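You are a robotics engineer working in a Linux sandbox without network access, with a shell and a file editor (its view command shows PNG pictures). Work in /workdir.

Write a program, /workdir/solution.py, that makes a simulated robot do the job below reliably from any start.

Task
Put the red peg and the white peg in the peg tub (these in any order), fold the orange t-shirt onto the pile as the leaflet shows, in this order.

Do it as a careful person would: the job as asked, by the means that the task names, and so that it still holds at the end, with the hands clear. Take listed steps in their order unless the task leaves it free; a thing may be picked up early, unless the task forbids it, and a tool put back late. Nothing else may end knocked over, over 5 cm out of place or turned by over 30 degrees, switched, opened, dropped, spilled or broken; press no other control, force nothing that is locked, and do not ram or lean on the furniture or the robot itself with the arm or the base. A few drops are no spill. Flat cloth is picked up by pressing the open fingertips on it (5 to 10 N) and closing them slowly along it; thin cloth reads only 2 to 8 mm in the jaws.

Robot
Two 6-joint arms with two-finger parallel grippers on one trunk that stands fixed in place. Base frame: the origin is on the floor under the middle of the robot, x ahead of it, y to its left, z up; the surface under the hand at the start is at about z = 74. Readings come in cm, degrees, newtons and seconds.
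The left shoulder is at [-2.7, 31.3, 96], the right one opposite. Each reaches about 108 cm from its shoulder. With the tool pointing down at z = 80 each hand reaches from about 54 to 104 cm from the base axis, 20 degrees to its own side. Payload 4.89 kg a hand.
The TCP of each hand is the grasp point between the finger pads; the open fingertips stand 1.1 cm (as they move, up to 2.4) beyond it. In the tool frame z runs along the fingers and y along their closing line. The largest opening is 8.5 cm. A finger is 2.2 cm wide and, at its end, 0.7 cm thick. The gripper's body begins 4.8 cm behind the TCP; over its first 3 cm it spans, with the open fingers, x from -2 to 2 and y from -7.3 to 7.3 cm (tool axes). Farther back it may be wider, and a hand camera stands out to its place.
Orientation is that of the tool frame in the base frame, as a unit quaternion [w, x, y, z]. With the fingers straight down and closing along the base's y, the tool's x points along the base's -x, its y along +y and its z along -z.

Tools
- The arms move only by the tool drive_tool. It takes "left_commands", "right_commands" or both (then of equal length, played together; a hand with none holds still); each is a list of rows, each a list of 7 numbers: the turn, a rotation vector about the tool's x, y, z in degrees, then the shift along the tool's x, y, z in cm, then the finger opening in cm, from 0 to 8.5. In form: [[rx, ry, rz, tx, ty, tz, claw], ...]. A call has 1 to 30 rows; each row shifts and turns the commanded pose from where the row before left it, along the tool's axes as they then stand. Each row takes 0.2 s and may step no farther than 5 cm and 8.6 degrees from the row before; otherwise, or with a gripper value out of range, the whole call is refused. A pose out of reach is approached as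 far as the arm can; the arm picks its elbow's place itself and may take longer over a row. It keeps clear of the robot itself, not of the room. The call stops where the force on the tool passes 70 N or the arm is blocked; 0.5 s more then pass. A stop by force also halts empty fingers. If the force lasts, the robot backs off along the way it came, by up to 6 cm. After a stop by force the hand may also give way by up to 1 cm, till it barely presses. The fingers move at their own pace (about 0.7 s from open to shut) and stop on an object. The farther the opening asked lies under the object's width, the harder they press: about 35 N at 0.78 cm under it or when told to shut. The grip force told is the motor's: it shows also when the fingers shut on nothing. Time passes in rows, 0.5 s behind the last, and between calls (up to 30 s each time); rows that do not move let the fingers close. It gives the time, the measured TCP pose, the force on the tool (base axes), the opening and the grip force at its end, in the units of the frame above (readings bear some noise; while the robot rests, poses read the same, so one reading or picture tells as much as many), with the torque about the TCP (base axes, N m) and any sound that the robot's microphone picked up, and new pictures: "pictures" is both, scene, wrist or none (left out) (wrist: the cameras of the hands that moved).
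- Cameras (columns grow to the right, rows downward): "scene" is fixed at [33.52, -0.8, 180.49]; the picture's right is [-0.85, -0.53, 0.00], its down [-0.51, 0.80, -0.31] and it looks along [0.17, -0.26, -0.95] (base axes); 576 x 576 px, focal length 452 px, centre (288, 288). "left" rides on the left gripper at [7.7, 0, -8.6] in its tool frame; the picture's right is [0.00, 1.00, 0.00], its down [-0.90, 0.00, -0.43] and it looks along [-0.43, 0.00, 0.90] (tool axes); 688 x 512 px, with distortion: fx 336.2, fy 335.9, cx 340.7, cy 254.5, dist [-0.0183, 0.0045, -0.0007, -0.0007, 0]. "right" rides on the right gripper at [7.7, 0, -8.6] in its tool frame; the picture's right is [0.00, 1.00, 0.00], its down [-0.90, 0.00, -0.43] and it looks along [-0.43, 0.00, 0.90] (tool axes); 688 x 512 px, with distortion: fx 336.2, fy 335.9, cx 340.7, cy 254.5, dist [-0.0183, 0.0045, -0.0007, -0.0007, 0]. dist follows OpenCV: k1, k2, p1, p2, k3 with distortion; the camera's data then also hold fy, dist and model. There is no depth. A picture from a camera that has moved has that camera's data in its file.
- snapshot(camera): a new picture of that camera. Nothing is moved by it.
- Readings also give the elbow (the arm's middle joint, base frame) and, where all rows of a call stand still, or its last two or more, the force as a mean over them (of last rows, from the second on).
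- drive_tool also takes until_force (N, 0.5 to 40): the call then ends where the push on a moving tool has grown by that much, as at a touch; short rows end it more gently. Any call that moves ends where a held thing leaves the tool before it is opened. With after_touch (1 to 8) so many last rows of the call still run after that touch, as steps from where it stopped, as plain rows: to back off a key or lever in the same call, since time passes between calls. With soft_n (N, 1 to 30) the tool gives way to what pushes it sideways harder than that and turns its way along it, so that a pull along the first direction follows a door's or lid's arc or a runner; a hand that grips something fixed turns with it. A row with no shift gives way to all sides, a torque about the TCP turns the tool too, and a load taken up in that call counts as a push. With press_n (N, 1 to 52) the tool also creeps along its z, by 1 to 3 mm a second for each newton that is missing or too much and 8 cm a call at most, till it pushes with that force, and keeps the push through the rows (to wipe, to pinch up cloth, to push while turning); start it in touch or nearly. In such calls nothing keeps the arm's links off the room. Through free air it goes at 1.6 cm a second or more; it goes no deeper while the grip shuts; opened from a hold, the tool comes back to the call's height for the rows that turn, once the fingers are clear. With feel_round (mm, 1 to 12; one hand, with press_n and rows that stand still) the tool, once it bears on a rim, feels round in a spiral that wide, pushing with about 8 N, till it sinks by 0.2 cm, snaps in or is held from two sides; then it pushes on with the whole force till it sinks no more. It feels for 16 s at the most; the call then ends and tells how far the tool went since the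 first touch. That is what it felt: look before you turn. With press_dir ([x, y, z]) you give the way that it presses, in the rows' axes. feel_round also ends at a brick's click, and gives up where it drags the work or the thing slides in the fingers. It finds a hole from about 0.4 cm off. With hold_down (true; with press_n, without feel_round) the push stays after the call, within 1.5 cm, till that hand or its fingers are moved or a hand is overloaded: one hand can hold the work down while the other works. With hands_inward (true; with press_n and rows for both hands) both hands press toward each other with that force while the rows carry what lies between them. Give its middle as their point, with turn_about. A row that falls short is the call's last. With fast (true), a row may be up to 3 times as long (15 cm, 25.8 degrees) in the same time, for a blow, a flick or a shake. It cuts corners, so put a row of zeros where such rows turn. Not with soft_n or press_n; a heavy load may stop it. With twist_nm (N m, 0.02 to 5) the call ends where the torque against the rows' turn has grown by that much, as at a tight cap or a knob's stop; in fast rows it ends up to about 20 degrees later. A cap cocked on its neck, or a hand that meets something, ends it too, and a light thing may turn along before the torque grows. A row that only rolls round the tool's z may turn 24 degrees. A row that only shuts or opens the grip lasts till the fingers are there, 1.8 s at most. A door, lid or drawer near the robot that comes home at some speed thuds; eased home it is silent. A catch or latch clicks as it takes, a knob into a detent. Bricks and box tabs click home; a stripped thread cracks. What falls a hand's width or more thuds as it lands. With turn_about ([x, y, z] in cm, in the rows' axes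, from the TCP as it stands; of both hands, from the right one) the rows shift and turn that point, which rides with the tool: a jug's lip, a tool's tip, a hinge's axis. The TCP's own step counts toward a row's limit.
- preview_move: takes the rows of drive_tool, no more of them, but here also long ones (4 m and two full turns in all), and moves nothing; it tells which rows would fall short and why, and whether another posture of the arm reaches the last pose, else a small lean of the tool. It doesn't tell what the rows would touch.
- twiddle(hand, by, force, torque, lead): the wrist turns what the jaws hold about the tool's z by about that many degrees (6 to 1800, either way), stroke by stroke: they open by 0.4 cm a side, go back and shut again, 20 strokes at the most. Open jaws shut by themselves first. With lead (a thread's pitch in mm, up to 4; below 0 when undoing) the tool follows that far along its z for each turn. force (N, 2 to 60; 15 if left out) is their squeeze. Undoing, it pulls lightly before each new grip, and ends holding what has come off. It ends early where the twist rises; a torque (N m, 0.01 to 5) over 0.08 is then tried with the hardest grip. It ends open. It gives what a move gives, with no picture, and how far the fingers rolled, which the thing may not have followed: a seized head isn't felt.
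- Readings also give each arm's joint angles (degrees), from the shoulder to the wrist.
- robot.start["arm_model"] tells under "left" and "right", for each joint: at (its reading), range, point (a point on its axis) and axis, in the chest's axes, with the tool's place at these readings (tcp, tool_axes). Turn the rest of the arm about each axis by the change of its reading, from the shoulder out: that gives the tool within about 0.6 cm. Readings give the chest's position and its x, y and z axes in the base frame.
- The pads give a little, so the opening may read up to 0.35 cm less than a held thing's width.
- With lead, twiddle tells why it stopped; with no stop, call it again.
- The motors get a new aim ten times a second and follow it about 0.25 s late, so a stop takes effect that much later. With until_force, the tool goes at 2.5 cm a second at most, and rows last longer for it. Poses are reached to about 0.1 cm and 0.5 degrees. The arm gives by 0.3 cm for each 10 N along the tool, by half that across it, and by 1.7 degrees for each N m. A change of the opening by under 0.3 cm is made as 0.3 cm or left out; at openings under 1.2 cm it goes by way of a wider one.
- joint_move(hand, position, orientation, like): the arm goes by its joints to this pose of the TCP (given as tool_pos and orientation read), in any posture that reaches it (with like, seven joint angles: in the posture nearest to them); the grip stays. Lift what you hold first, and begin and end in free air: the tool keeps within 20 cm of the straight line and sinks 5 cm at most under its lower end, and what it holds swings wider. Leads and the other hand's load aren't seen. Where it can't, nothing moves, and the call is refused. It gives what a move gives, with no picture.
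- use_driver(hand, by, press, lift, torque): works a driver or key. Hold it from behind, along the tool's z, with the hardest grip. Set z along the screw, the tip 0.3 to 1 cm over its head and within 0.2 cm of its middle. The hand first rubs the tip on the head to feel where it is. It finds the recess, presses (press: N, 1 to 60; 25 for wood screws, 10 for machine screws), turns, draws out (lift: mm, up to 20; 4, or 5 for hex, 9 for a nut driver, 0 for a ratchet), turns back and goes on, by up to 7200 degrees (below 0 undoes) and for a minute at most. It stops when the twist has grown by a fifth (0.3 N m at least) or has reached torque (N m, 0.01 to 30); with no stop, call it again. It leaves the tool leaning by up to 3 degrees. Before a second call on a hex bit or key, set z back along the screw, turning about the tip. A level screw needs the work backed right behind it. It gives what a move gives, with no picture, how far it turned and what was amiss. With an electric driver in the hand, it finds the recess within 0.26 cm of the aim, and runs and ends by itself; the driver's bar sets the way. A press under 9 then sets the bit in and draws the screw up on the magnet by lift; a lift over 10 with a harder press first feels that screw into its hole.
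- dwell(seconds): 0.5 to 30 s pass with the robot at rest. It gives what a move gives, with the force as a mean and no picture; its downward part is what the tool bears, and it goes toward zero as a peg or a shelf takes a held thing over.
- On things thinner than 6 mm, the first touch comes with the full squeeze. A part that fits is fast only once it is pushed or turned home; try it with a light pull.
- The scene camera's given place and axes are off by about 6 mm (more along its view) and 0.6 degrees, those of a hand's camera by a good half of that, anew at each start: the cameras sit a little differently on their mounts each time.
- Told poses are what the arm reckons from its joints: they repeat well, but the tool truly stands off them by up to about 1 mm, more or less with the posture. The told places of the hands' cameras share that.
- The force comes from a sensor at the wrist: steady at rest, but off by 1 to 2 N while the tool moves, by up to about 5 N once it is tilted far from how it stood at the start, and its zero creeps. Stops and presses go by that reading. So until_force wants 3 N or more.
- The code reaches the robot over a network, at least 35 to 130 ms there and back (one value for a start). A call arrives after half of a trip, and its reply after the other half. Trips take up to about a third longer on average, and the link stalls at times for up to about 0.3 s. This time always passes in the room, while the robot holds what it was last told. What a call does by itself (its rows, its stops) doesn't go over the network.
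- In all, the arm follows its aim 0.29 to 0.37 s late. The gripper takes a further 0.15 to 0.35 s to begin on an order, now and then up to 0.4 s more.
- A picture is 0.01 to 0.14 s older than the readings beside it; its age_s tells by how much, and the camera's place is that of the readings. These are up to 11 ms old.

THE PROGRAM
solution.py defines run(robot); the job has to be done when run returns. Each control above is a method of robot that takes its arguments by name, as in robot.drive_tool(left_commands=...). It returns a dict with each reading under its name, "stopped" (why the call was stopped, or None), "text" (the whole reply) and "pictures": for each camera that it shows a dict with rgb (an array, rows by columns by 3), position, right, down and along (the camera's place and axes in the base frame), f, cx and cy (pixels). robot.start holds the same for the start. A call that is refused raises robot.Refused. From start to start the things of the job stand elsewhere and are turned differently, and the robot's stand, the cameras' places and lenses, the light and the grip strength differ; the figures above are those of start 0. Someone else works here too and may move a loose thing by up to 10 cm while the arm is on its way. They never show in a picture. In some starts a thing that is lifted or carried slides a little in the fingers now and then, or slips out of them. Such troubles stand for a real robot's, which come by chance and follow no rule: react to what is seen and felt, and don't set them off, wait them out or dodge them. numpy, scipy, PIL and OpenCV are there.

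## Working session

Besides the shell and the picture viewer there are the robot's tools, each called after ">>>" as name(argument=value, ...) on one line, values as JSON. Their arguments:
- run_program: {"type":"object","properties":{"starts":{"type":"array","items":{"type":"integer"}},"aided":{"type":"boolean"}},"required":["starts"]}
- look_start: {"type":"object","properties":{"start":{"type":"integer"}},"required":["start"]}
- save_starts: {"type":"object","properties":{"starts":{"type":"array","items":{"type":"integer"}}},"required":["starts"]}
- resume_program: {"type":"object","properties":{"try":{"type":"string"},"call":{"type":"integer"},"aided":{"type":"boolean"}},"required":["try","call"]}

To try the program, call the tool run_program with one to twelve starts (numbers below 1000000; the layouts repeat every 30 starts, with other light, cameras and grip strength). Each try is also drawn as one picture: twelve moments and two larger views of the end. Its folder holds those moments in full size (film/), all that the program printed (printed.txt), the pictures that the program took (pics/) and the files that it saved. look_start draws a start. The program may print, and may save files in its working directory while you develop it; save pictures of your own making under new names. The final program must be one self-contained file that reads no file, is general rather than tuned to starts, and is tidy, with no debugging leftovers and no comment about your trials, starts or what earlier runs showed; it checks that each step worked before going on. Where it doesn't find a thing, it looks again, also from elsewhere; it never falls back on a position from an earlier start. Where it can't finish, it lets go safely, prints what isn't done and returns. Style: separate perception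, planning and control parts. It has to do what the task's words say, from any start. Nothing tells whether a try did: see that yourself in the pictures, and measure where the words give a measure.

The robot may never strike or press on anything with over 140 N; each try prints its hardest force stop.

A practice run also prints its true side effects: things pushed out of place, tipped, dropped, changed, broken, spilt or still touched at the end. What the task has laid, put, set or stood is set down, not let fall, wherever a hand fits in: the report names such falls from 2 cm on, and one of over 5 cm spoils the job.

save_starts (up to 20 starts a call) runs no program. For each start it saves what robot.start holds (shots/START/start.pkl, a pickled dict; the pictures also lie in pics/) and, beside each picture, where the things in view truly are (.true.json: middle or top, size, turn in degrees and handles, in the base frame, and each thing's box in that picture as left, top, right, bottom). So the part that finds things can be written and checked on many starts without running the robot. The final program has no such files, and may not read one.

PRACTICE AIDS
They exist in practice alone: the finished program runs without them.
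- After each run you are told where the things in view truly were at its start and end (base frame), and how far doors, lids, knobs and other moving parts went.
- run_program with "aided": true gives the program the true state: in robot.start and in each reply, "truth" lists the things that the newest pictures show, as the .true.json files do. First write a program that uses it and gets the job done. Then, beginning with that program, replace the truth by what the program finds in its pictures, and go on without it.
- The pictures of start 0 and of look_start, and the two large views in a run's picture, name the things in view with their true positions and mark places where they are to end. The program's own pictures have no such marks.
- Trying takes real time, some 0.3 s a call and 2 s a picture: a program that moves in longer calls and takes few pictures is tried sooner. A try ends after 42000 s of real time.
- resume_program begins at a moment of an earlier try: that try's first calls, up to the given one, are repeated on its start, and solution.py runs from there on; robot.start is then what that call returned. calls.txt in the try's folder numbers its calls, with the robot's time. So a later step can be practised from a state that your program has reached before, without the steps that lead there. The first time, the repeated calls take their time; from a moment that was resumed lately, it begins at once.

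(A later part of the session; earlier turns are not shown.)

```bash
cd /workdir; cat src/20_perception.py; cat src/40_control.py
```

```text
# ---------------------------------------------------------------- perception: maps and masks

PIXEL = 0.2
FINGER_ROW = 298
# Ranges of hue, and the least saturation and brightness.
Colour = namedtuple('Colour', 'low high saturation brightness')
ORANGE, YELLOW = Colour(10, 43, 0.40, 0.12), Colour(39, 70, 0.42, 0.2)
BLUE, RED = Colour(204, 232, 0.30, 0.08), Colour(-22, 9, 0.42, 0.15)


def disc(radius):
    size = 2 * int(round(radius / PIXEL)) + 1
    return cv2.getStructuringElement(cv2.MORPH_ELLIPSE, (size, size))


def morph(mask, how, radius):
    return cv2.morphologyEx(mask.astype(np.uint8), how, disc(radius)) > 0


def filled(mask):
    outlines = cv2.findContours(mask.astype(np.uint8), cv2.RETR_EXTERNAL, cv2.CHAIN_APPROX_NONE)[0]
    return cv2.drawContours(np.zeros(mask.shape, np.uint8), outlines, -1, 1, -1) > 0


def area(mask):
    return np.count_nonzero(mask) * PIXEL ** 2


def hull(points):
    return cv2.convexHull(np.float32(points))[:, 0].astype(float)


class TopView:
    """A picture redrawn as a map of the level plane at some height over the table."""

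    def __init__(self, picture, centre, half, height):
        steps = np.arange(half, -half, -PIXEL)
        self.grid = np.stack(np.meshgrid(centre[0] + steps, centre[1] + steps, indexing='ij'), -1)
        rays = np.dstack([self.grid, np.full(self.grid.shape[:2], height)]) - picture['position']
        depth = np.maximum(rays @ picture['along'], 1e-3)
        x, y = rays @ picture['right'] / depth, rays @ picture['down'] / depth
        k1, k2, p1, p2, k3 = picture.get('dist', (0,) * 5)
        r2 = np.minimum(x * x + y * y, 4)
        gain = 1 + r2 * (k1 + r2 * (k2 + r2 * k3))
        column = picture['cx'] + picture['f'] * (x * gain + 2 * p1 * x * y + p2 * (r2 + 2 * x * x))
        row = picture['cy'] + picture.get('fy', picture['f']) * (y * gain + p1 * (r2 + 2 * y * y) + 2 * p2 * x * y)
        rows, columns = picture['rgb'].shape[:2]
        self.seen = ((r2 < 4) & (column >= 0) & (column <= columns - 1) & (row >= 0)
                     & (row <= (FINGER_ROW if picture['on_hand'] else rows - 1)))
        rgb = cv2.remap(picture['rgb'], np.float32(column), np.float32(row), cv2.INTER_LINEAR,
                        borderMode=cv2.BORDER_REPLICATE)
        self.rgb = cv2.GaussianBlur(np.float32(rgb) / 255, (0, 0), 0.7)
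        self.hue, self.saturation, self.brightness = cv2.split(cv2.cvtColor(self.rgb, cv2.COLOR_RGB2HSV))

    def shows(self, colour):
        return (self.seen & ((self.hue - colour.low) % 360 < colour.high - colour.low)
                & (self.saturation > colour.saturation) & (self.brightness > colour.brightness))

    def shirt_colour(self):
        """The shirt's orange in this picture: the brighter that is, the nearer it comes to the tub's yellow."""
        mask = self.patch(ORANGE, 120)
        hue = 0 if mask is None else np.median(self.hue[mask & self.shows(ORANGE)])
        return ORANGE._replace(high=max(36, hue + 8))

    def white_marks(self):
        """From 0 to 1: how much paler each point is than what lies round it."""
        pale = np.uint8(255 * self.rgb.min(-1))
        ground = cv2.medianBlur(pale, len(disc(3.2)))
        return np.clip((np.float32(pale) - ground) / (0.2 * np.percentile(pale[self.seen], 98) + 1), 0, 1)

    def patch(self, colour, least):
        """The mask of a patch of a colour with its holes filled: a large one near the middle of the map.
        None if there is none of at least so many square cm."""
        mask = filled(morph(morph(self.shows(colour), cv2.MORPH_CLOSE, 0.4), cv2.MORPH_OPEN, 0.4))
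        _, labels, stats, middles = cv2.connectedComponentsWithStats(mask.astype(np.uint8))
        areas = stats[1:, cv2.CC_STAT_AREA] * PIXEL ** 2
        off = np.linalg.norm(middles[1:] - len(mask) / 2, axis=1) / len(mask)
        merit = np.where(areas >= least, np.minimum(areas, 4 * least) / (1 + (4 * off) ** 2), 0)
        return labels == 1 + merit.argmax() if merit.any() else None

    def whole(self, mask):
        """Whether a thing lies all within what the picture shows."""
        unseen = ~self.seen
        unseen[[0, -1]] = unseen[:, [0, -1]] = True
        return not (morph(mask, cv2.MORPH_DILATE, 0.4) & unseen).any()

    def match(self, evidence, outline, angles, reach):
        """The frame, within reach of the map's middle, in which an outline best holds the evidence
        and has none round about it; and how well it does so, from 0 to 1."""
        size = int((np.linalg.norm(outline, axis=1).max() + 1.2) / PIXEL)
        seen = np.float32(self.seen)
        evidence = np.float32(evidence) * seen
        allowed = np.linalg.norm(self.grid - self.grid.mean((0, 1)), axis=-1) < reach
        best = (None, -1.0)
        for angle in angles:
            corners = (size - Frame(0, angle).outer(outline) / PIXEL)[:, ::-1]
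            inside = cv2.fillPoly(np.zeros((2 * size + 1,) * 2, np.uint8), [np.int32(corners * 16)], 1, shift=4)
            round_about = morph(inside, cv2.MORPH_DILATE, 1.0) & ~morph(inside, cv2.MORPH_DILATE, 0.2)
            means = []
            for zone in np.float32([inside, round_about]):
                total, shown = (cv2.filter2D(image, -1, zone / zone.sum(), borderType=cv2.BORDER_CONSTANT)[allowed]
                                for image in (evidence, seen))
                means.append(total / np.maximum(shown, max(0.1, 0.6 * shown.max())))
            score = means[0] - means[1]
            if score.max() > best[1]:
                best = (Frame(self.grid[allowed][score.argmax()], float(angle)), float(score.max()))
        return best


# ---------------------------------------------------------------- perception: the things

PILE_HEIGHT, TUB_HEIGHT, TUB_FLOOR, PEG_HEIGHT = 4.2, 5.0, 0.4, 1.6
PEG_OUTLINE = np.array([(4.2, 0.3), (3.2, 0.65), (0, 0.75), (-4.2, 1.0), (-4.2, 0.65), (-0.8, 0.2), (-0.8, -0.2),
                        (-4.2, -0.65), (-4.2, -1.0), (0, -0.75), (3.2, -0.65), (4.2, -0.3)])


def find_layout(picture):
    """From the scene camera: the middles of the pile and of the heap, and a frame on the table's edge."""
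    view = TopView(picture, (50, -10), 75, 3.0)
    masks = [view.patch(colour, 120) for colour in (BLUE, view.shirt_colour())]
    if any(mask is None for mask in masks):
        return None
    pile, heap = (view.grid[mask].mean(0) for mask in masks)
    frame = table_frame(picture, pile, round(heading(heap - pile)) - 90, 25, (9, 24))
    return frame and (pile, heap, frame)


def table_frame(picture, pile, angle, spread, distances):
    """A frame on the table's near edge, at one of some distances in front of the pile:
    the sharpest straight step from the grey floor or the dark front to the top."""
    view = TopView(picture, Frame(pile, angle).outer([0, 15]), 48, 0.0)
    red, green, blue = cv2.split(view.rgb)
    greenness = (green - (red + blue) / 2) / (red + green + blue + 0.05)
    bare = view.seen & (np.abs(Frame(pile, angle).local(view.grid) - [15, 20]) < [16, 12]).all(-1)
    if not bare.any():
        return None
    likeness = np.clip(np.minimum(1 + (greenness - np.median(greenness[bare])) / 0.025,
                                  (green / np.median(green[bare]) - 0.5) / 0.25), 0, 1)
    likeness[~view.seen] = np.nan
    inward = np.arange(-distances[1] - 1, 1 - distances[0], PIXEL)
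    band = np.stack(np.meshgrid(inward, np.arange(-18, 50, 0.5), indexing='ij'), -1)
    best = (0.35, None)
    for trial in angle + np.arange(-spread, spread + 0.1, 0.5):
        cells = np.float32(view.grid[0, 0] - Frame(pile, trial).outer(band)) / PIXEL
        strip = cv2.remap(likeness, cells[..., 1], cells[..., 0], cv2.INTER_NEAREST, borderValue=np.nan)
        steps = convolve1d(strip, np.repeat([1, -1], 5) / 5, axis=0, mode='constant', cval=np.nan)
        score = np.nansum(steps, 1) / np.maximum(np.isfinite(steps).sum(1), 50)
        if score.max() > best[0]:
            best = (score.max(), Frame(Frame(pile, trial).outer([inward[score.argmax()] + PIXEL / 2, 10]), trial))
    return best[1]


def upright_box(points, angle, height):
    """The box round some points whose sides follow their outline, headed within 45 degrees of angle."""
    outline = hull(points)
    edges = np.roll(outline, -1, 0) - outline
    lengths, headings = np.linalg.norm(edges, axis=1), np.array([heading(edge) for edge in edges])
    angle += wrap(cv2.minAreaRect(np.float32(points))[2] - angle, 90)
    for _ in range(3):
        off = wrap(headings - angle, 90)
        angle += np.average(off, weights=lengths * (np.abs(off) < 8) + 1e-6)
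    low, high = np.percentile(Frame(0, angle).local(points), [0.1, 99.9], axis=0)
    return Box(Frame(Frame(0, angle).outer((low + high) / 2), angle), (high - low) / 2 + PIXEL / 2, height)


def find_box(picture, near, colour, least, height):
    view = TopView(picture, near, 28, height)
    mask = view.patch(colour, least)
    return upright_box(view.grid[mask], 0.0, height) if mask is not None and view.whole(mask) else None


def find_pile(picture, near):
    """The pile's box, with its rounded edges, which lie in shade."""
    pile = find_box(picture, near, BLUE, 150, PILE_HEIGHT)
    return pile and replace(pile, half=pile.half + [0.8, 0.55])


def find_tub(picture, near):
    """The tub's box, headed along its length."""
    tub = find_box(picture, near, YELLOW, 80, TUB_HEIGHT)
    if tub and tub.half[1] > tub.half[0]:
        return Box(Frame(tub.frame.origin, tub.frame.angle + 90), tub.half[::-1], tub.height)
    return tub


def tub_shift(picture, tub):
    """How far the tub stands from where it was, by a picture that shows a part of it."""
    view = TopView(picture, tub.frame.origin, 22, tub.height)
    mask = view.patch(YELLOW, 25)
    if mask is None:
        return None
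    frame, score = view.match(mask, tub.frame.local(tub.corners), tub.frame.angle + np.arange(-45, 46, 5), 12)
    return frame.origin - tub.frame.origin if score > 0.6 else None


def find_peg(picture, colour, near, reach, floor, angles=range(0, 360, 8)):
    """The frame of a peg that lies on a level floor, within reach of a point."""
    view = TopView(picture, near, reach + 6, floor + 0.8 * PEG_HEIGHT)
    if not view.seen.any():
        return None
    evidence = view.shows(RED) if colour == 'red' else view.white_marks() * (view.saturation < 0.4)
    frame, _ = view.match(evidence, PEG_OUTLINE, angles, reach)
    frame, score = view.match(evidence, PEG_OUTLINE, frame.angle + np.arange(-6, 7, 2), reach)
    return frame if score > 0.45 else None


def peg_in_tub(picture, colour, tub):
    view = TopView(picture, tub.frame.origin, 12, TUB_FLOOR + PEG_HEIGHT)
    white = view.seen & (view.saturation < 0.38) & (view.brightness > 0.25)
    inside = morph(filled(morph(view.shows(YELLOW), cv2.MORPH_CLOSE, 1.4)), cv2.MORPH_ERODE, 0.6)
    return area((view.shows(RED) if colour == 'red' else white) & inside) > 3.5


# ---------------------------------------------------------------- perception: the shirt

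def find_shirt(picture, near, height):
    """The points that the shirt covers, if it is all in view."""
    view = TopView(picture, near, 38, height)
    mask = view.patch(view.shirt_colour(), 150)
    return view.grid[mask] if mask is not None and view.whole(mask) else None


def shows_print(view, mask):
    pale = morph(mask, cv2.MORPH_ERODE, 1.6) & (view.saturation < 0.3)
    return area(morph(pale, cv2.MORPH_OPEN, 0.6)) > 15


def find_print(picture, near):
    """Whether the print shows on the spread shirt; None if the shirt doesn't."""
    view = TopView(picture, near, 38, 0.4)
    mask = view.patch(view.shirt_colour(), 150)
    return None if mask is None else shows_print(view, mask)


def find_packet(picture, near, height):
    """The points that the folded shirt covers, and whether its print shows."""
    view = TopView(picture, near, 38, height)
    mask = view.patch(view.shirt_colour(), 150)
    if mask is None or not view.whole(mask):
        return None
    mask = cv2.fillConvexPoly(np.zeros(mask.shape, np.uint8), cv2.convexHull(cv2.findNonZero(np.uint8(mask))), 1) > 0
    return view.grid[mask], shows_print(view, mask)


def common(points, others):
    return points[np.isin(points @ [1, 1j], others @ [1, 1j])]


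def extreme(points, direction):
    """The middle of the few points that lie farthest in a direction."""
    along = points @ unit(direction)
    return points[along > along.max() - 0.25].mean(0)


def extents(points, axis, stations):
    """The least and the greatest other coordinate of the points at each station along an axis."""
    rows = [points[np.abs(points[:, axis] - station) < 0.3, 1 - axis] for station in stations]
    return np.array([(row.min(), row.max()) if len(row) else (np.nan, np.nan) for row in rows]).T


def straight_line(x, y):
    """The slope and offset of the line that most of the points follow."""
    x, y = x[np.isfinite(y)], y[np.isfinite(y)]
    if len(x) < 8:
        raise Trouble('the shirt has no straight side')
    line = np.polyfit(x, y, 1)
    for scale in (1.0, 0.5, 0.3, 0.3):
        line = np.polyfit(x, y, 1, w=1 / (1 + ((y - np.polyval(line, x)) / scale) ** 2))
    return line


def is_heap(points):
    return np.ptp(points[:, 1]) < 35 and len(points) * PIXEL ** 2 < 1000


def sleeve_ends(points):
    """The two ends of a heap's longest diameter, the left one first."""
    outline = hull(points)
    gaps = cdist(outline, outline)
    return sorted(outline[list(np.unravel_index(gaps.argmax(), gaps.shape))], key=lambda p: -p[1])


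class Outline:
    """The shirt seen from above, in a frame that runs from the middle of its near end along its middle line.
    Its sides are straight for so far from that end. With a guide, only one side is: the one that follows
    this line (slope, offset) in the frame."""

    def __init__(self, points, angle, straight, guide=None):
        self.frame = Frame(points.mean(0), angle)
        for _ in range(4):
            local = self.frame.local(points)
            near = np.percentile(local[:, 0], 2) - 0.5
            stations = np.arange(near + 3, min(near + straight, local[:, 0].max() - 4), 0.5)
            right, left = extents(local, 0, stations)
            if guide is None:
                middle = (left + right) / 2
            else:
                middle = (left if guide[1] > 0 else right) - np.polyval(guide, stations - near)
            slope, offset = straight_line(stations, middle)
            self.frame = Frame(self.frame.outer([near, offset + slope * near]),
                               self.frame.angle + np.degrees(np.arctan(slope)))
        self.width = float(np.nanmedian(left - right))
        near_end = extents(self.frame.local(points), 1, np.arange(-7, 7.1, 0.5))[0]
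        self.frame.origin = self.frame.outer([np.nanmedian(near_end), 0])
        self.points = self.frame.local(points)
        self.length = float(self.points[:, 0].max())

    @property
    def middle(self):
        return Frame(self.frame.outer([self.length / 2, 0]), self.frame.angle)

    def head_for_neck(self):
        """Turns the frame towards the neck, which lies between the middle line and the middle of the collar's tips."""
        stations = np.arange(-9, 9.1, 0.25)
        far = np.nan_to_num(extents(self.points, 1, stations)[1], nan=self.length - 4)
        middles, halves = np.meshgrid(np.arange(-2.5, 2.6, 0.1), np.arange(3.9, 4.9, 0.3))
        peaks = 0
        for side in (1, -1):
            inside, tip, outside = (np.interp(middles + side * (halves + step), stations, far) for step in (-2, 0, 1.6))
            peaks = peaks + tip - (inside + np.maximum(outside, tip - 1.6)) / 2
        neck = 0.55 * np.average(middles, weights=np.exp(6 * (peaks - peaks.max()))) - 0.2
        turn = heading([self.length, neck])
        self.frame, self.points = Frame(self.frame.origin, self.frame.angle + turn), Frame(0, turn).local(self.points)
        return self

    def corner(self, side):
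        """A corner of the near end: where its line meets that of the side."""
        edge = side * np.nanmedian(self.edge(side, np.arange(1.5, 4.6, 0.5)))
        return np.array([np.nanmedian(extents(self.points, 1, edge - side * np.arange(1, 3.1, 0.5))[0]), edge])

    def edge(self, side, stations):
        """How far a side lies from the middle line at some distances from the near end."""
        return side * extents(self.points, 0, stations)[int(side > 0)]

    def side_line(self, side):
        stations = np.arange(3, 22.5, 0.5)
        return straight_line(stations, side * self.edge(side, stations))

    def collar_tips(self, side):
        """Two points of the far end, so far to the left and to the right of the collar's middle."""
        across = self.points[:, 1]
        tips = [extreme(self.points[np.abs(across - station) < 2.2], (1, 0)) for station in (side, -side)]
        middle = np.clip((tips[0][1] + tips[1][1]) / 2, -1.2, 1.2)
        return np.array([[tips[0][0], middle + side], [tips[1][0], middle - side]])

    def lies_open(self, slack):
        """Whether the body is spread with both shoulders out and its sides straight, whatever the sleeves do."""
        shoulders = extents(self.points, 1, np.array([-0.3, -0.2, 0.2, 0.3]) * self.width)[1]
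        sides = extents(self.points, 0, np.arange(2, 0.6 * self.width))
        return bool(self.length > 1.3 * self.width - slack and shoulders.min() > 1.22 * self.width - 2 * slack
                    and np.abs(np.abs(sides) - self.width / 2).max() < 1.3 + slack)


def left_behind(picture, sweep, floor):
    """How many square cm of the shirt lie where a finger has swept. The frame is at the pinch and heads outward."""
    view = TopView(dict(picture, on_hand=False), sweep.origin, 9, floor + 0.1)
    swept = (np.abs(sweep.local(view.grid) - [4.8, 0]) < [2.4, 3.0]).all(-1)
    return area(morph(view.shows(ORANGE), cv2.MORPH_OPEN, 0.2) & swept)


def side_edges(view, mask, frame, stations):
    """Where the cloth ends to the right and to the left of a frame's first axis, about some stations along it;
    nan where that is hidden or out of the picture."""
    local = frame.local(view.grid)
    bare = view.seen & ~mask & (view.brightness > 0.25 * np.median(view.brightness[mask]))
    found = ([], [])
    for station in stations:
        row = np.abs(local[..., 0] - station) < 0.75 * PIXEL
        cloth, beside = local[row & mask, 1], local[row & bare, 1]
        for side, edges in zip((-1, 1), found) if len(cloth) > 20 else ():
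            edge = (side * cloth).max()
            if np.count_nonzero(np.abs(side * beside - edge - 0.6) < 0.6) > 3:
                edges.append(side * edge)
    return np.array([np.median(edges) if len(edges) > 2 else np.nan for edges in found])


def close_view(picture, centre, height):
    """A map from a hand that holds the shirt, and the shirt's mask in it; None if it shows too little of the shirt."""
    view = TopView(dict(picture, on_hand=False), centre, 20, height)
    mask = morph(morph(view.shows(view.shirt_colour()), cv2.MORPH_CLOSE, 0.4), cv2.MORPH_OPEN, 0.4)
    return (view, mask) if area(mask) > 40 else None


def strip_width(picture, line):
    """How wide the shirt is about the origin of a frame that runs along it; nan if the picture doesn't show that."""
    found = close_view(picture, line.origin, 0.9)
    return np.ptp(side_edges(*found, line, np.arange(-6, 6.1, 0.5))) if found else np.nan


def collar_shift(pictures, collar):
    """How far the collar end of the shirt lies from a frame on its tips, by pictures taken while the hem is held up.
    None if they don't show it."""
    views = [TopView(dict(picture, on_hand=False), collar.outer([-4, 0]), 20, 0.6) for picture in pictures]
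    shown = [view.shows(view.shirt_colour()) for view in views]
    local = collar.local(views[0].grid)
    mask = morph(np.any(shown, 0), cv2.MORPH_OPEN, 0.4) & (np.abs(local + [3, 0]) < [9, 17]).all(-1)
    if area(mask) < 80:
        return None
    points = local[mask]
    right, left = extents(points, 0, points[:, 0].max() - np.arange(5, 8.1, 0.5))
    middle = np.nanmedian(left + right) / 2
    tips = [points[side * (points[:, 1] - middle) > 2, 0].max(initial=-np.inf) for side in (1, -1)]
    shift = np.array([np.mean(tips), middle])
    return shift @ collar.axes if abs(tips[0] - tips[1]) < 3.5 and np.abs(shift).max() < 5 else None


# ---------------------------------------------------------------- control: the hands


class Hands:
    """Drives the arms through spots and takes pictures, in the work frame."""

    def __init__(self, robot):
        self.robot = robot
        self.reading = robot.start
        self.frame = Frame(np.zeros(2), 0.0)
        self.yaw = dict.fromkeys(HANDS, 0.0)
        self.opening = {hand: min(8.5, robot.start[hand + '_width']) for hand in HANDS}

    def set_frame(self, frame):
        self.yaw = {hand: yaw + self.frame.angle - frame.angle for hand, yaw in self.yaw.items()}
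        self.frame = frame

    def pose(self, hand):
        w, x, y, z = self.reading[hand + '_orientation']
        turn = Rotation.from_euler('z', -self.frame.angle, degrees=True) * Rotation.from_quat([x, y, z, w])
        return self.frame.place(self.reading[hand + '_tool_pos']), turn.as_matrix()

    def spots(self, hands=HANDS):
        return {hand: spot_of(*self.pose(hand), self.yaw[hand]) for hand in hands}

    def width(self, hand):
        return self.reading[hand + '_width']

    def steps(self, tracks, step, turn):
        """The tracks cut into steps that fit a row, the same number for each hand."""
        last, cut = self.spots(tracks), {hand: [] for hand in tracks}
        for goals in zip(*tracks.values()):
            for count in range(1, 200):
                lines = [np.linspace(last[hand], goal, count + 1) for hand, goal in zip(tracks, goals)]
                if all(np.linalg.norm(np.diff(p, axis=0), axis=1).max() <= step
                       and Rotation.from_matrix(t[:-1].transpose(0, 2, 1) @ t[1:]).magnitude().max() <= np.radians(turn)
                       for p, t in map(tool_poses, lines)):
                    break
            for hand, line in zip(tracks, lines):
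                cut[hand] += list(line[1:])
                last[hand] = line[-1]
        return cut

    def rows(self, hand, spots, opening):
        position, turn = self.pose(hand)
        rows = []
        for p, t in zip(*tool_poses(np.array(spots))):
            spin = Rotation.from_matrix(turn.T @ t).as_rotvec(degrees=True)
            rows.append([*map(float, spin), *map(float, turn.T @ (p - position)), float(opening)])
            position, turn = p, t
        return rows

    def can_follow(self, legs):
        """Whether the robot's own preview finds the legs in reach."""
        tracks = {hand: [spot] for hand, spot in self.spots().items()}
        for leg in legs.values():
            count = len(next(iter(leg.values())))
            for hand, track in tracks.items():
                track += list(leg[hand]) if hand in leg else track[-1:] * count
        chosen = np.unique(np.linspace(len(tracks['left']) - 1, 1, 30).round().astype(int))
        rows = {hand + '_commands': self.rows(hand, np.array(track)[chosen], self.opening[hand])
                for hand, track in tracks.items()}
        try:
            text = self.robot.preview_move(**rows)['text']
        except self.robot.Refused:
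            return True
        shortfalls = re.findall(r'short by ([\d.]+) cm and ([\d.]+) degrees', text)
        return all(float(cm) < 0.8 and float(degrees) < 4 for cm, degrees in shortfalls)

    def drive(self, rows, **how):
        try:
            self.reading = self.robot.drive_tool(**{hand + '_commands': rows[hand] for hand in rows}, **how)
        except self.robot.Refused as refusal:
            raise Trouble(f'a move was refused: {refusal}') from None
        for hand in rows:
            self.opening[hand] = rows[hand][-1][6]
        return self.reading['stopped']

    def follow(self, tracks, opening=None, step=4.9, rest=0, **how):
        """Goes through the spots. Tells whether it ended on a touch that was asked for."""
        cut = self.steps(tracks, *((14.9, 25.5) if how.get('fast') else (step, 8.5)))
        rows = {}
        for hand, spots in cut.items():
            spots += spots[-1:] * rest
            rows[hand] = self.rows(hand, spots, (opening or {}).get(hand, self.opening[hand]))
        count = len(next(iter(rows.values())))
        for first in range(0, count, 30):
            stopped = self.drive({hand: rows[hand][first:first + 30] for hand in rows}, **how)
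            for hand, spots in cut.items():
                near = spots[(first + min(count, first + 30)) // 2 if stopped else min(count, first + 30) - 1]
                self.yaw[hand] = spot_of(*self.pose(hand), near[3])[3]
            if stopped and 'until_force' in how and 'as much as was asked' in stopped:
                return True
            if stopped:
                raise Trouble(f'a move was stopped: {stopped}')
        for hand, spot in self.spots(cut).items():
            if np.linalg.norm((spot - cut[hand][-1])[:3]) > 2.0:
                raise Trouble(f'the {hand} hand fell short')
        return False

    def grip(self, openings):
        """Rows that only move the fingers; openings: hand: one opening for each row."""
        if self.drive({hand: [[0.0] * 6 + [float(w)] for w in openings[hand]] for hand in openings}):
            raise Trouble(f'the grip was stopped: {self.reading["stopped"]}')

    def pinch(self, holds, harder):
        """Presses the open fingertips on the cloth and closes them slowly along it; the tool follows a little later."""
        widest = max(hold.opening for hold in holds.values())
        still, count = int(3 + 0.9 * widest), max(4, int(widest / 0.75))
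        shut = np.clip((np.arange(still + count + 2) + 1 - still) / count, 0, 1)
        shares = np.diff(np.interp(np.arange(len(shut) + 1) - 1.75, np.arange(len(shut)), shut))
        rows = {}
        for hand, hold in holds.items():
            turn = self.pose(hand)[1]
            closing = towards(hold.closing + wrap(heading(turn[:, 1]) - hold.closing, 180))
            sink = np.sin(np.radians(hold.tilt)) + 0.06 * hold.sweeps
            way = -turn.T @ np.append(hold.scoop * closing, sink) * hold.opening / 2
            rows[hand] = [[0.0] * 3 + list(map(float, way * share)) + [float(hold.opening * (1 - part))]
                          for share, part in zip(shares, shut)]
        if self.drive(rows, press_n=max(hold.force for hold in holds.values()) + harder):
            raise Trouble(f'the pinch was stopped: {self.reading["stopped"]}')

    def wipe(self, tracks, opening):
        """Frees the cloth, and opens the fingers on while they stroke it."""
        self.grip({hand: [2.5] * 2 for hand in tracks})
        self.follow(tracks, opening=dict.fromkeys(tracks, opening), step=1.5)

    def let_go(self, hands, opening, rise):
        self.grip({hand: [opening] * 2 for hand in hands})
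        self.follow({hand: [spot + [0, 0, rise, 0, 0, 0]] for hand, spot in self.spots(hands).items()})

    def retrace(self, legs):
        """Goes back to where the legs begin, from the spot of theirs that is nearest."""
        tracks = {hand: np.concatenate([leg[hand] for leg in legs]) for hand in legs[0]}
        off = sum(np.linalg.norm(tracks[hand][:, :3] - spot[:3], axis=1) for hand, spot in self.spots(tracks).items())
        self.follow({hand: track[max(0, off.argmin() - 1)::-1] for hand, track in tracks.items()}, step=3.5)

    def picture(self, camera):
        """A new picture, with its camera's place and axes in the work frame."""
        picture = dict(self.robot.snapshot(camera=camera)['pictures'][camera])
        picture.update({axis: self.frame.direction(picture[axis]) for axis in ('right', 'down', 'along')},
                       position=self.frame.place(picture['position']), on_hand=camera in HANDS)
        return picture
```

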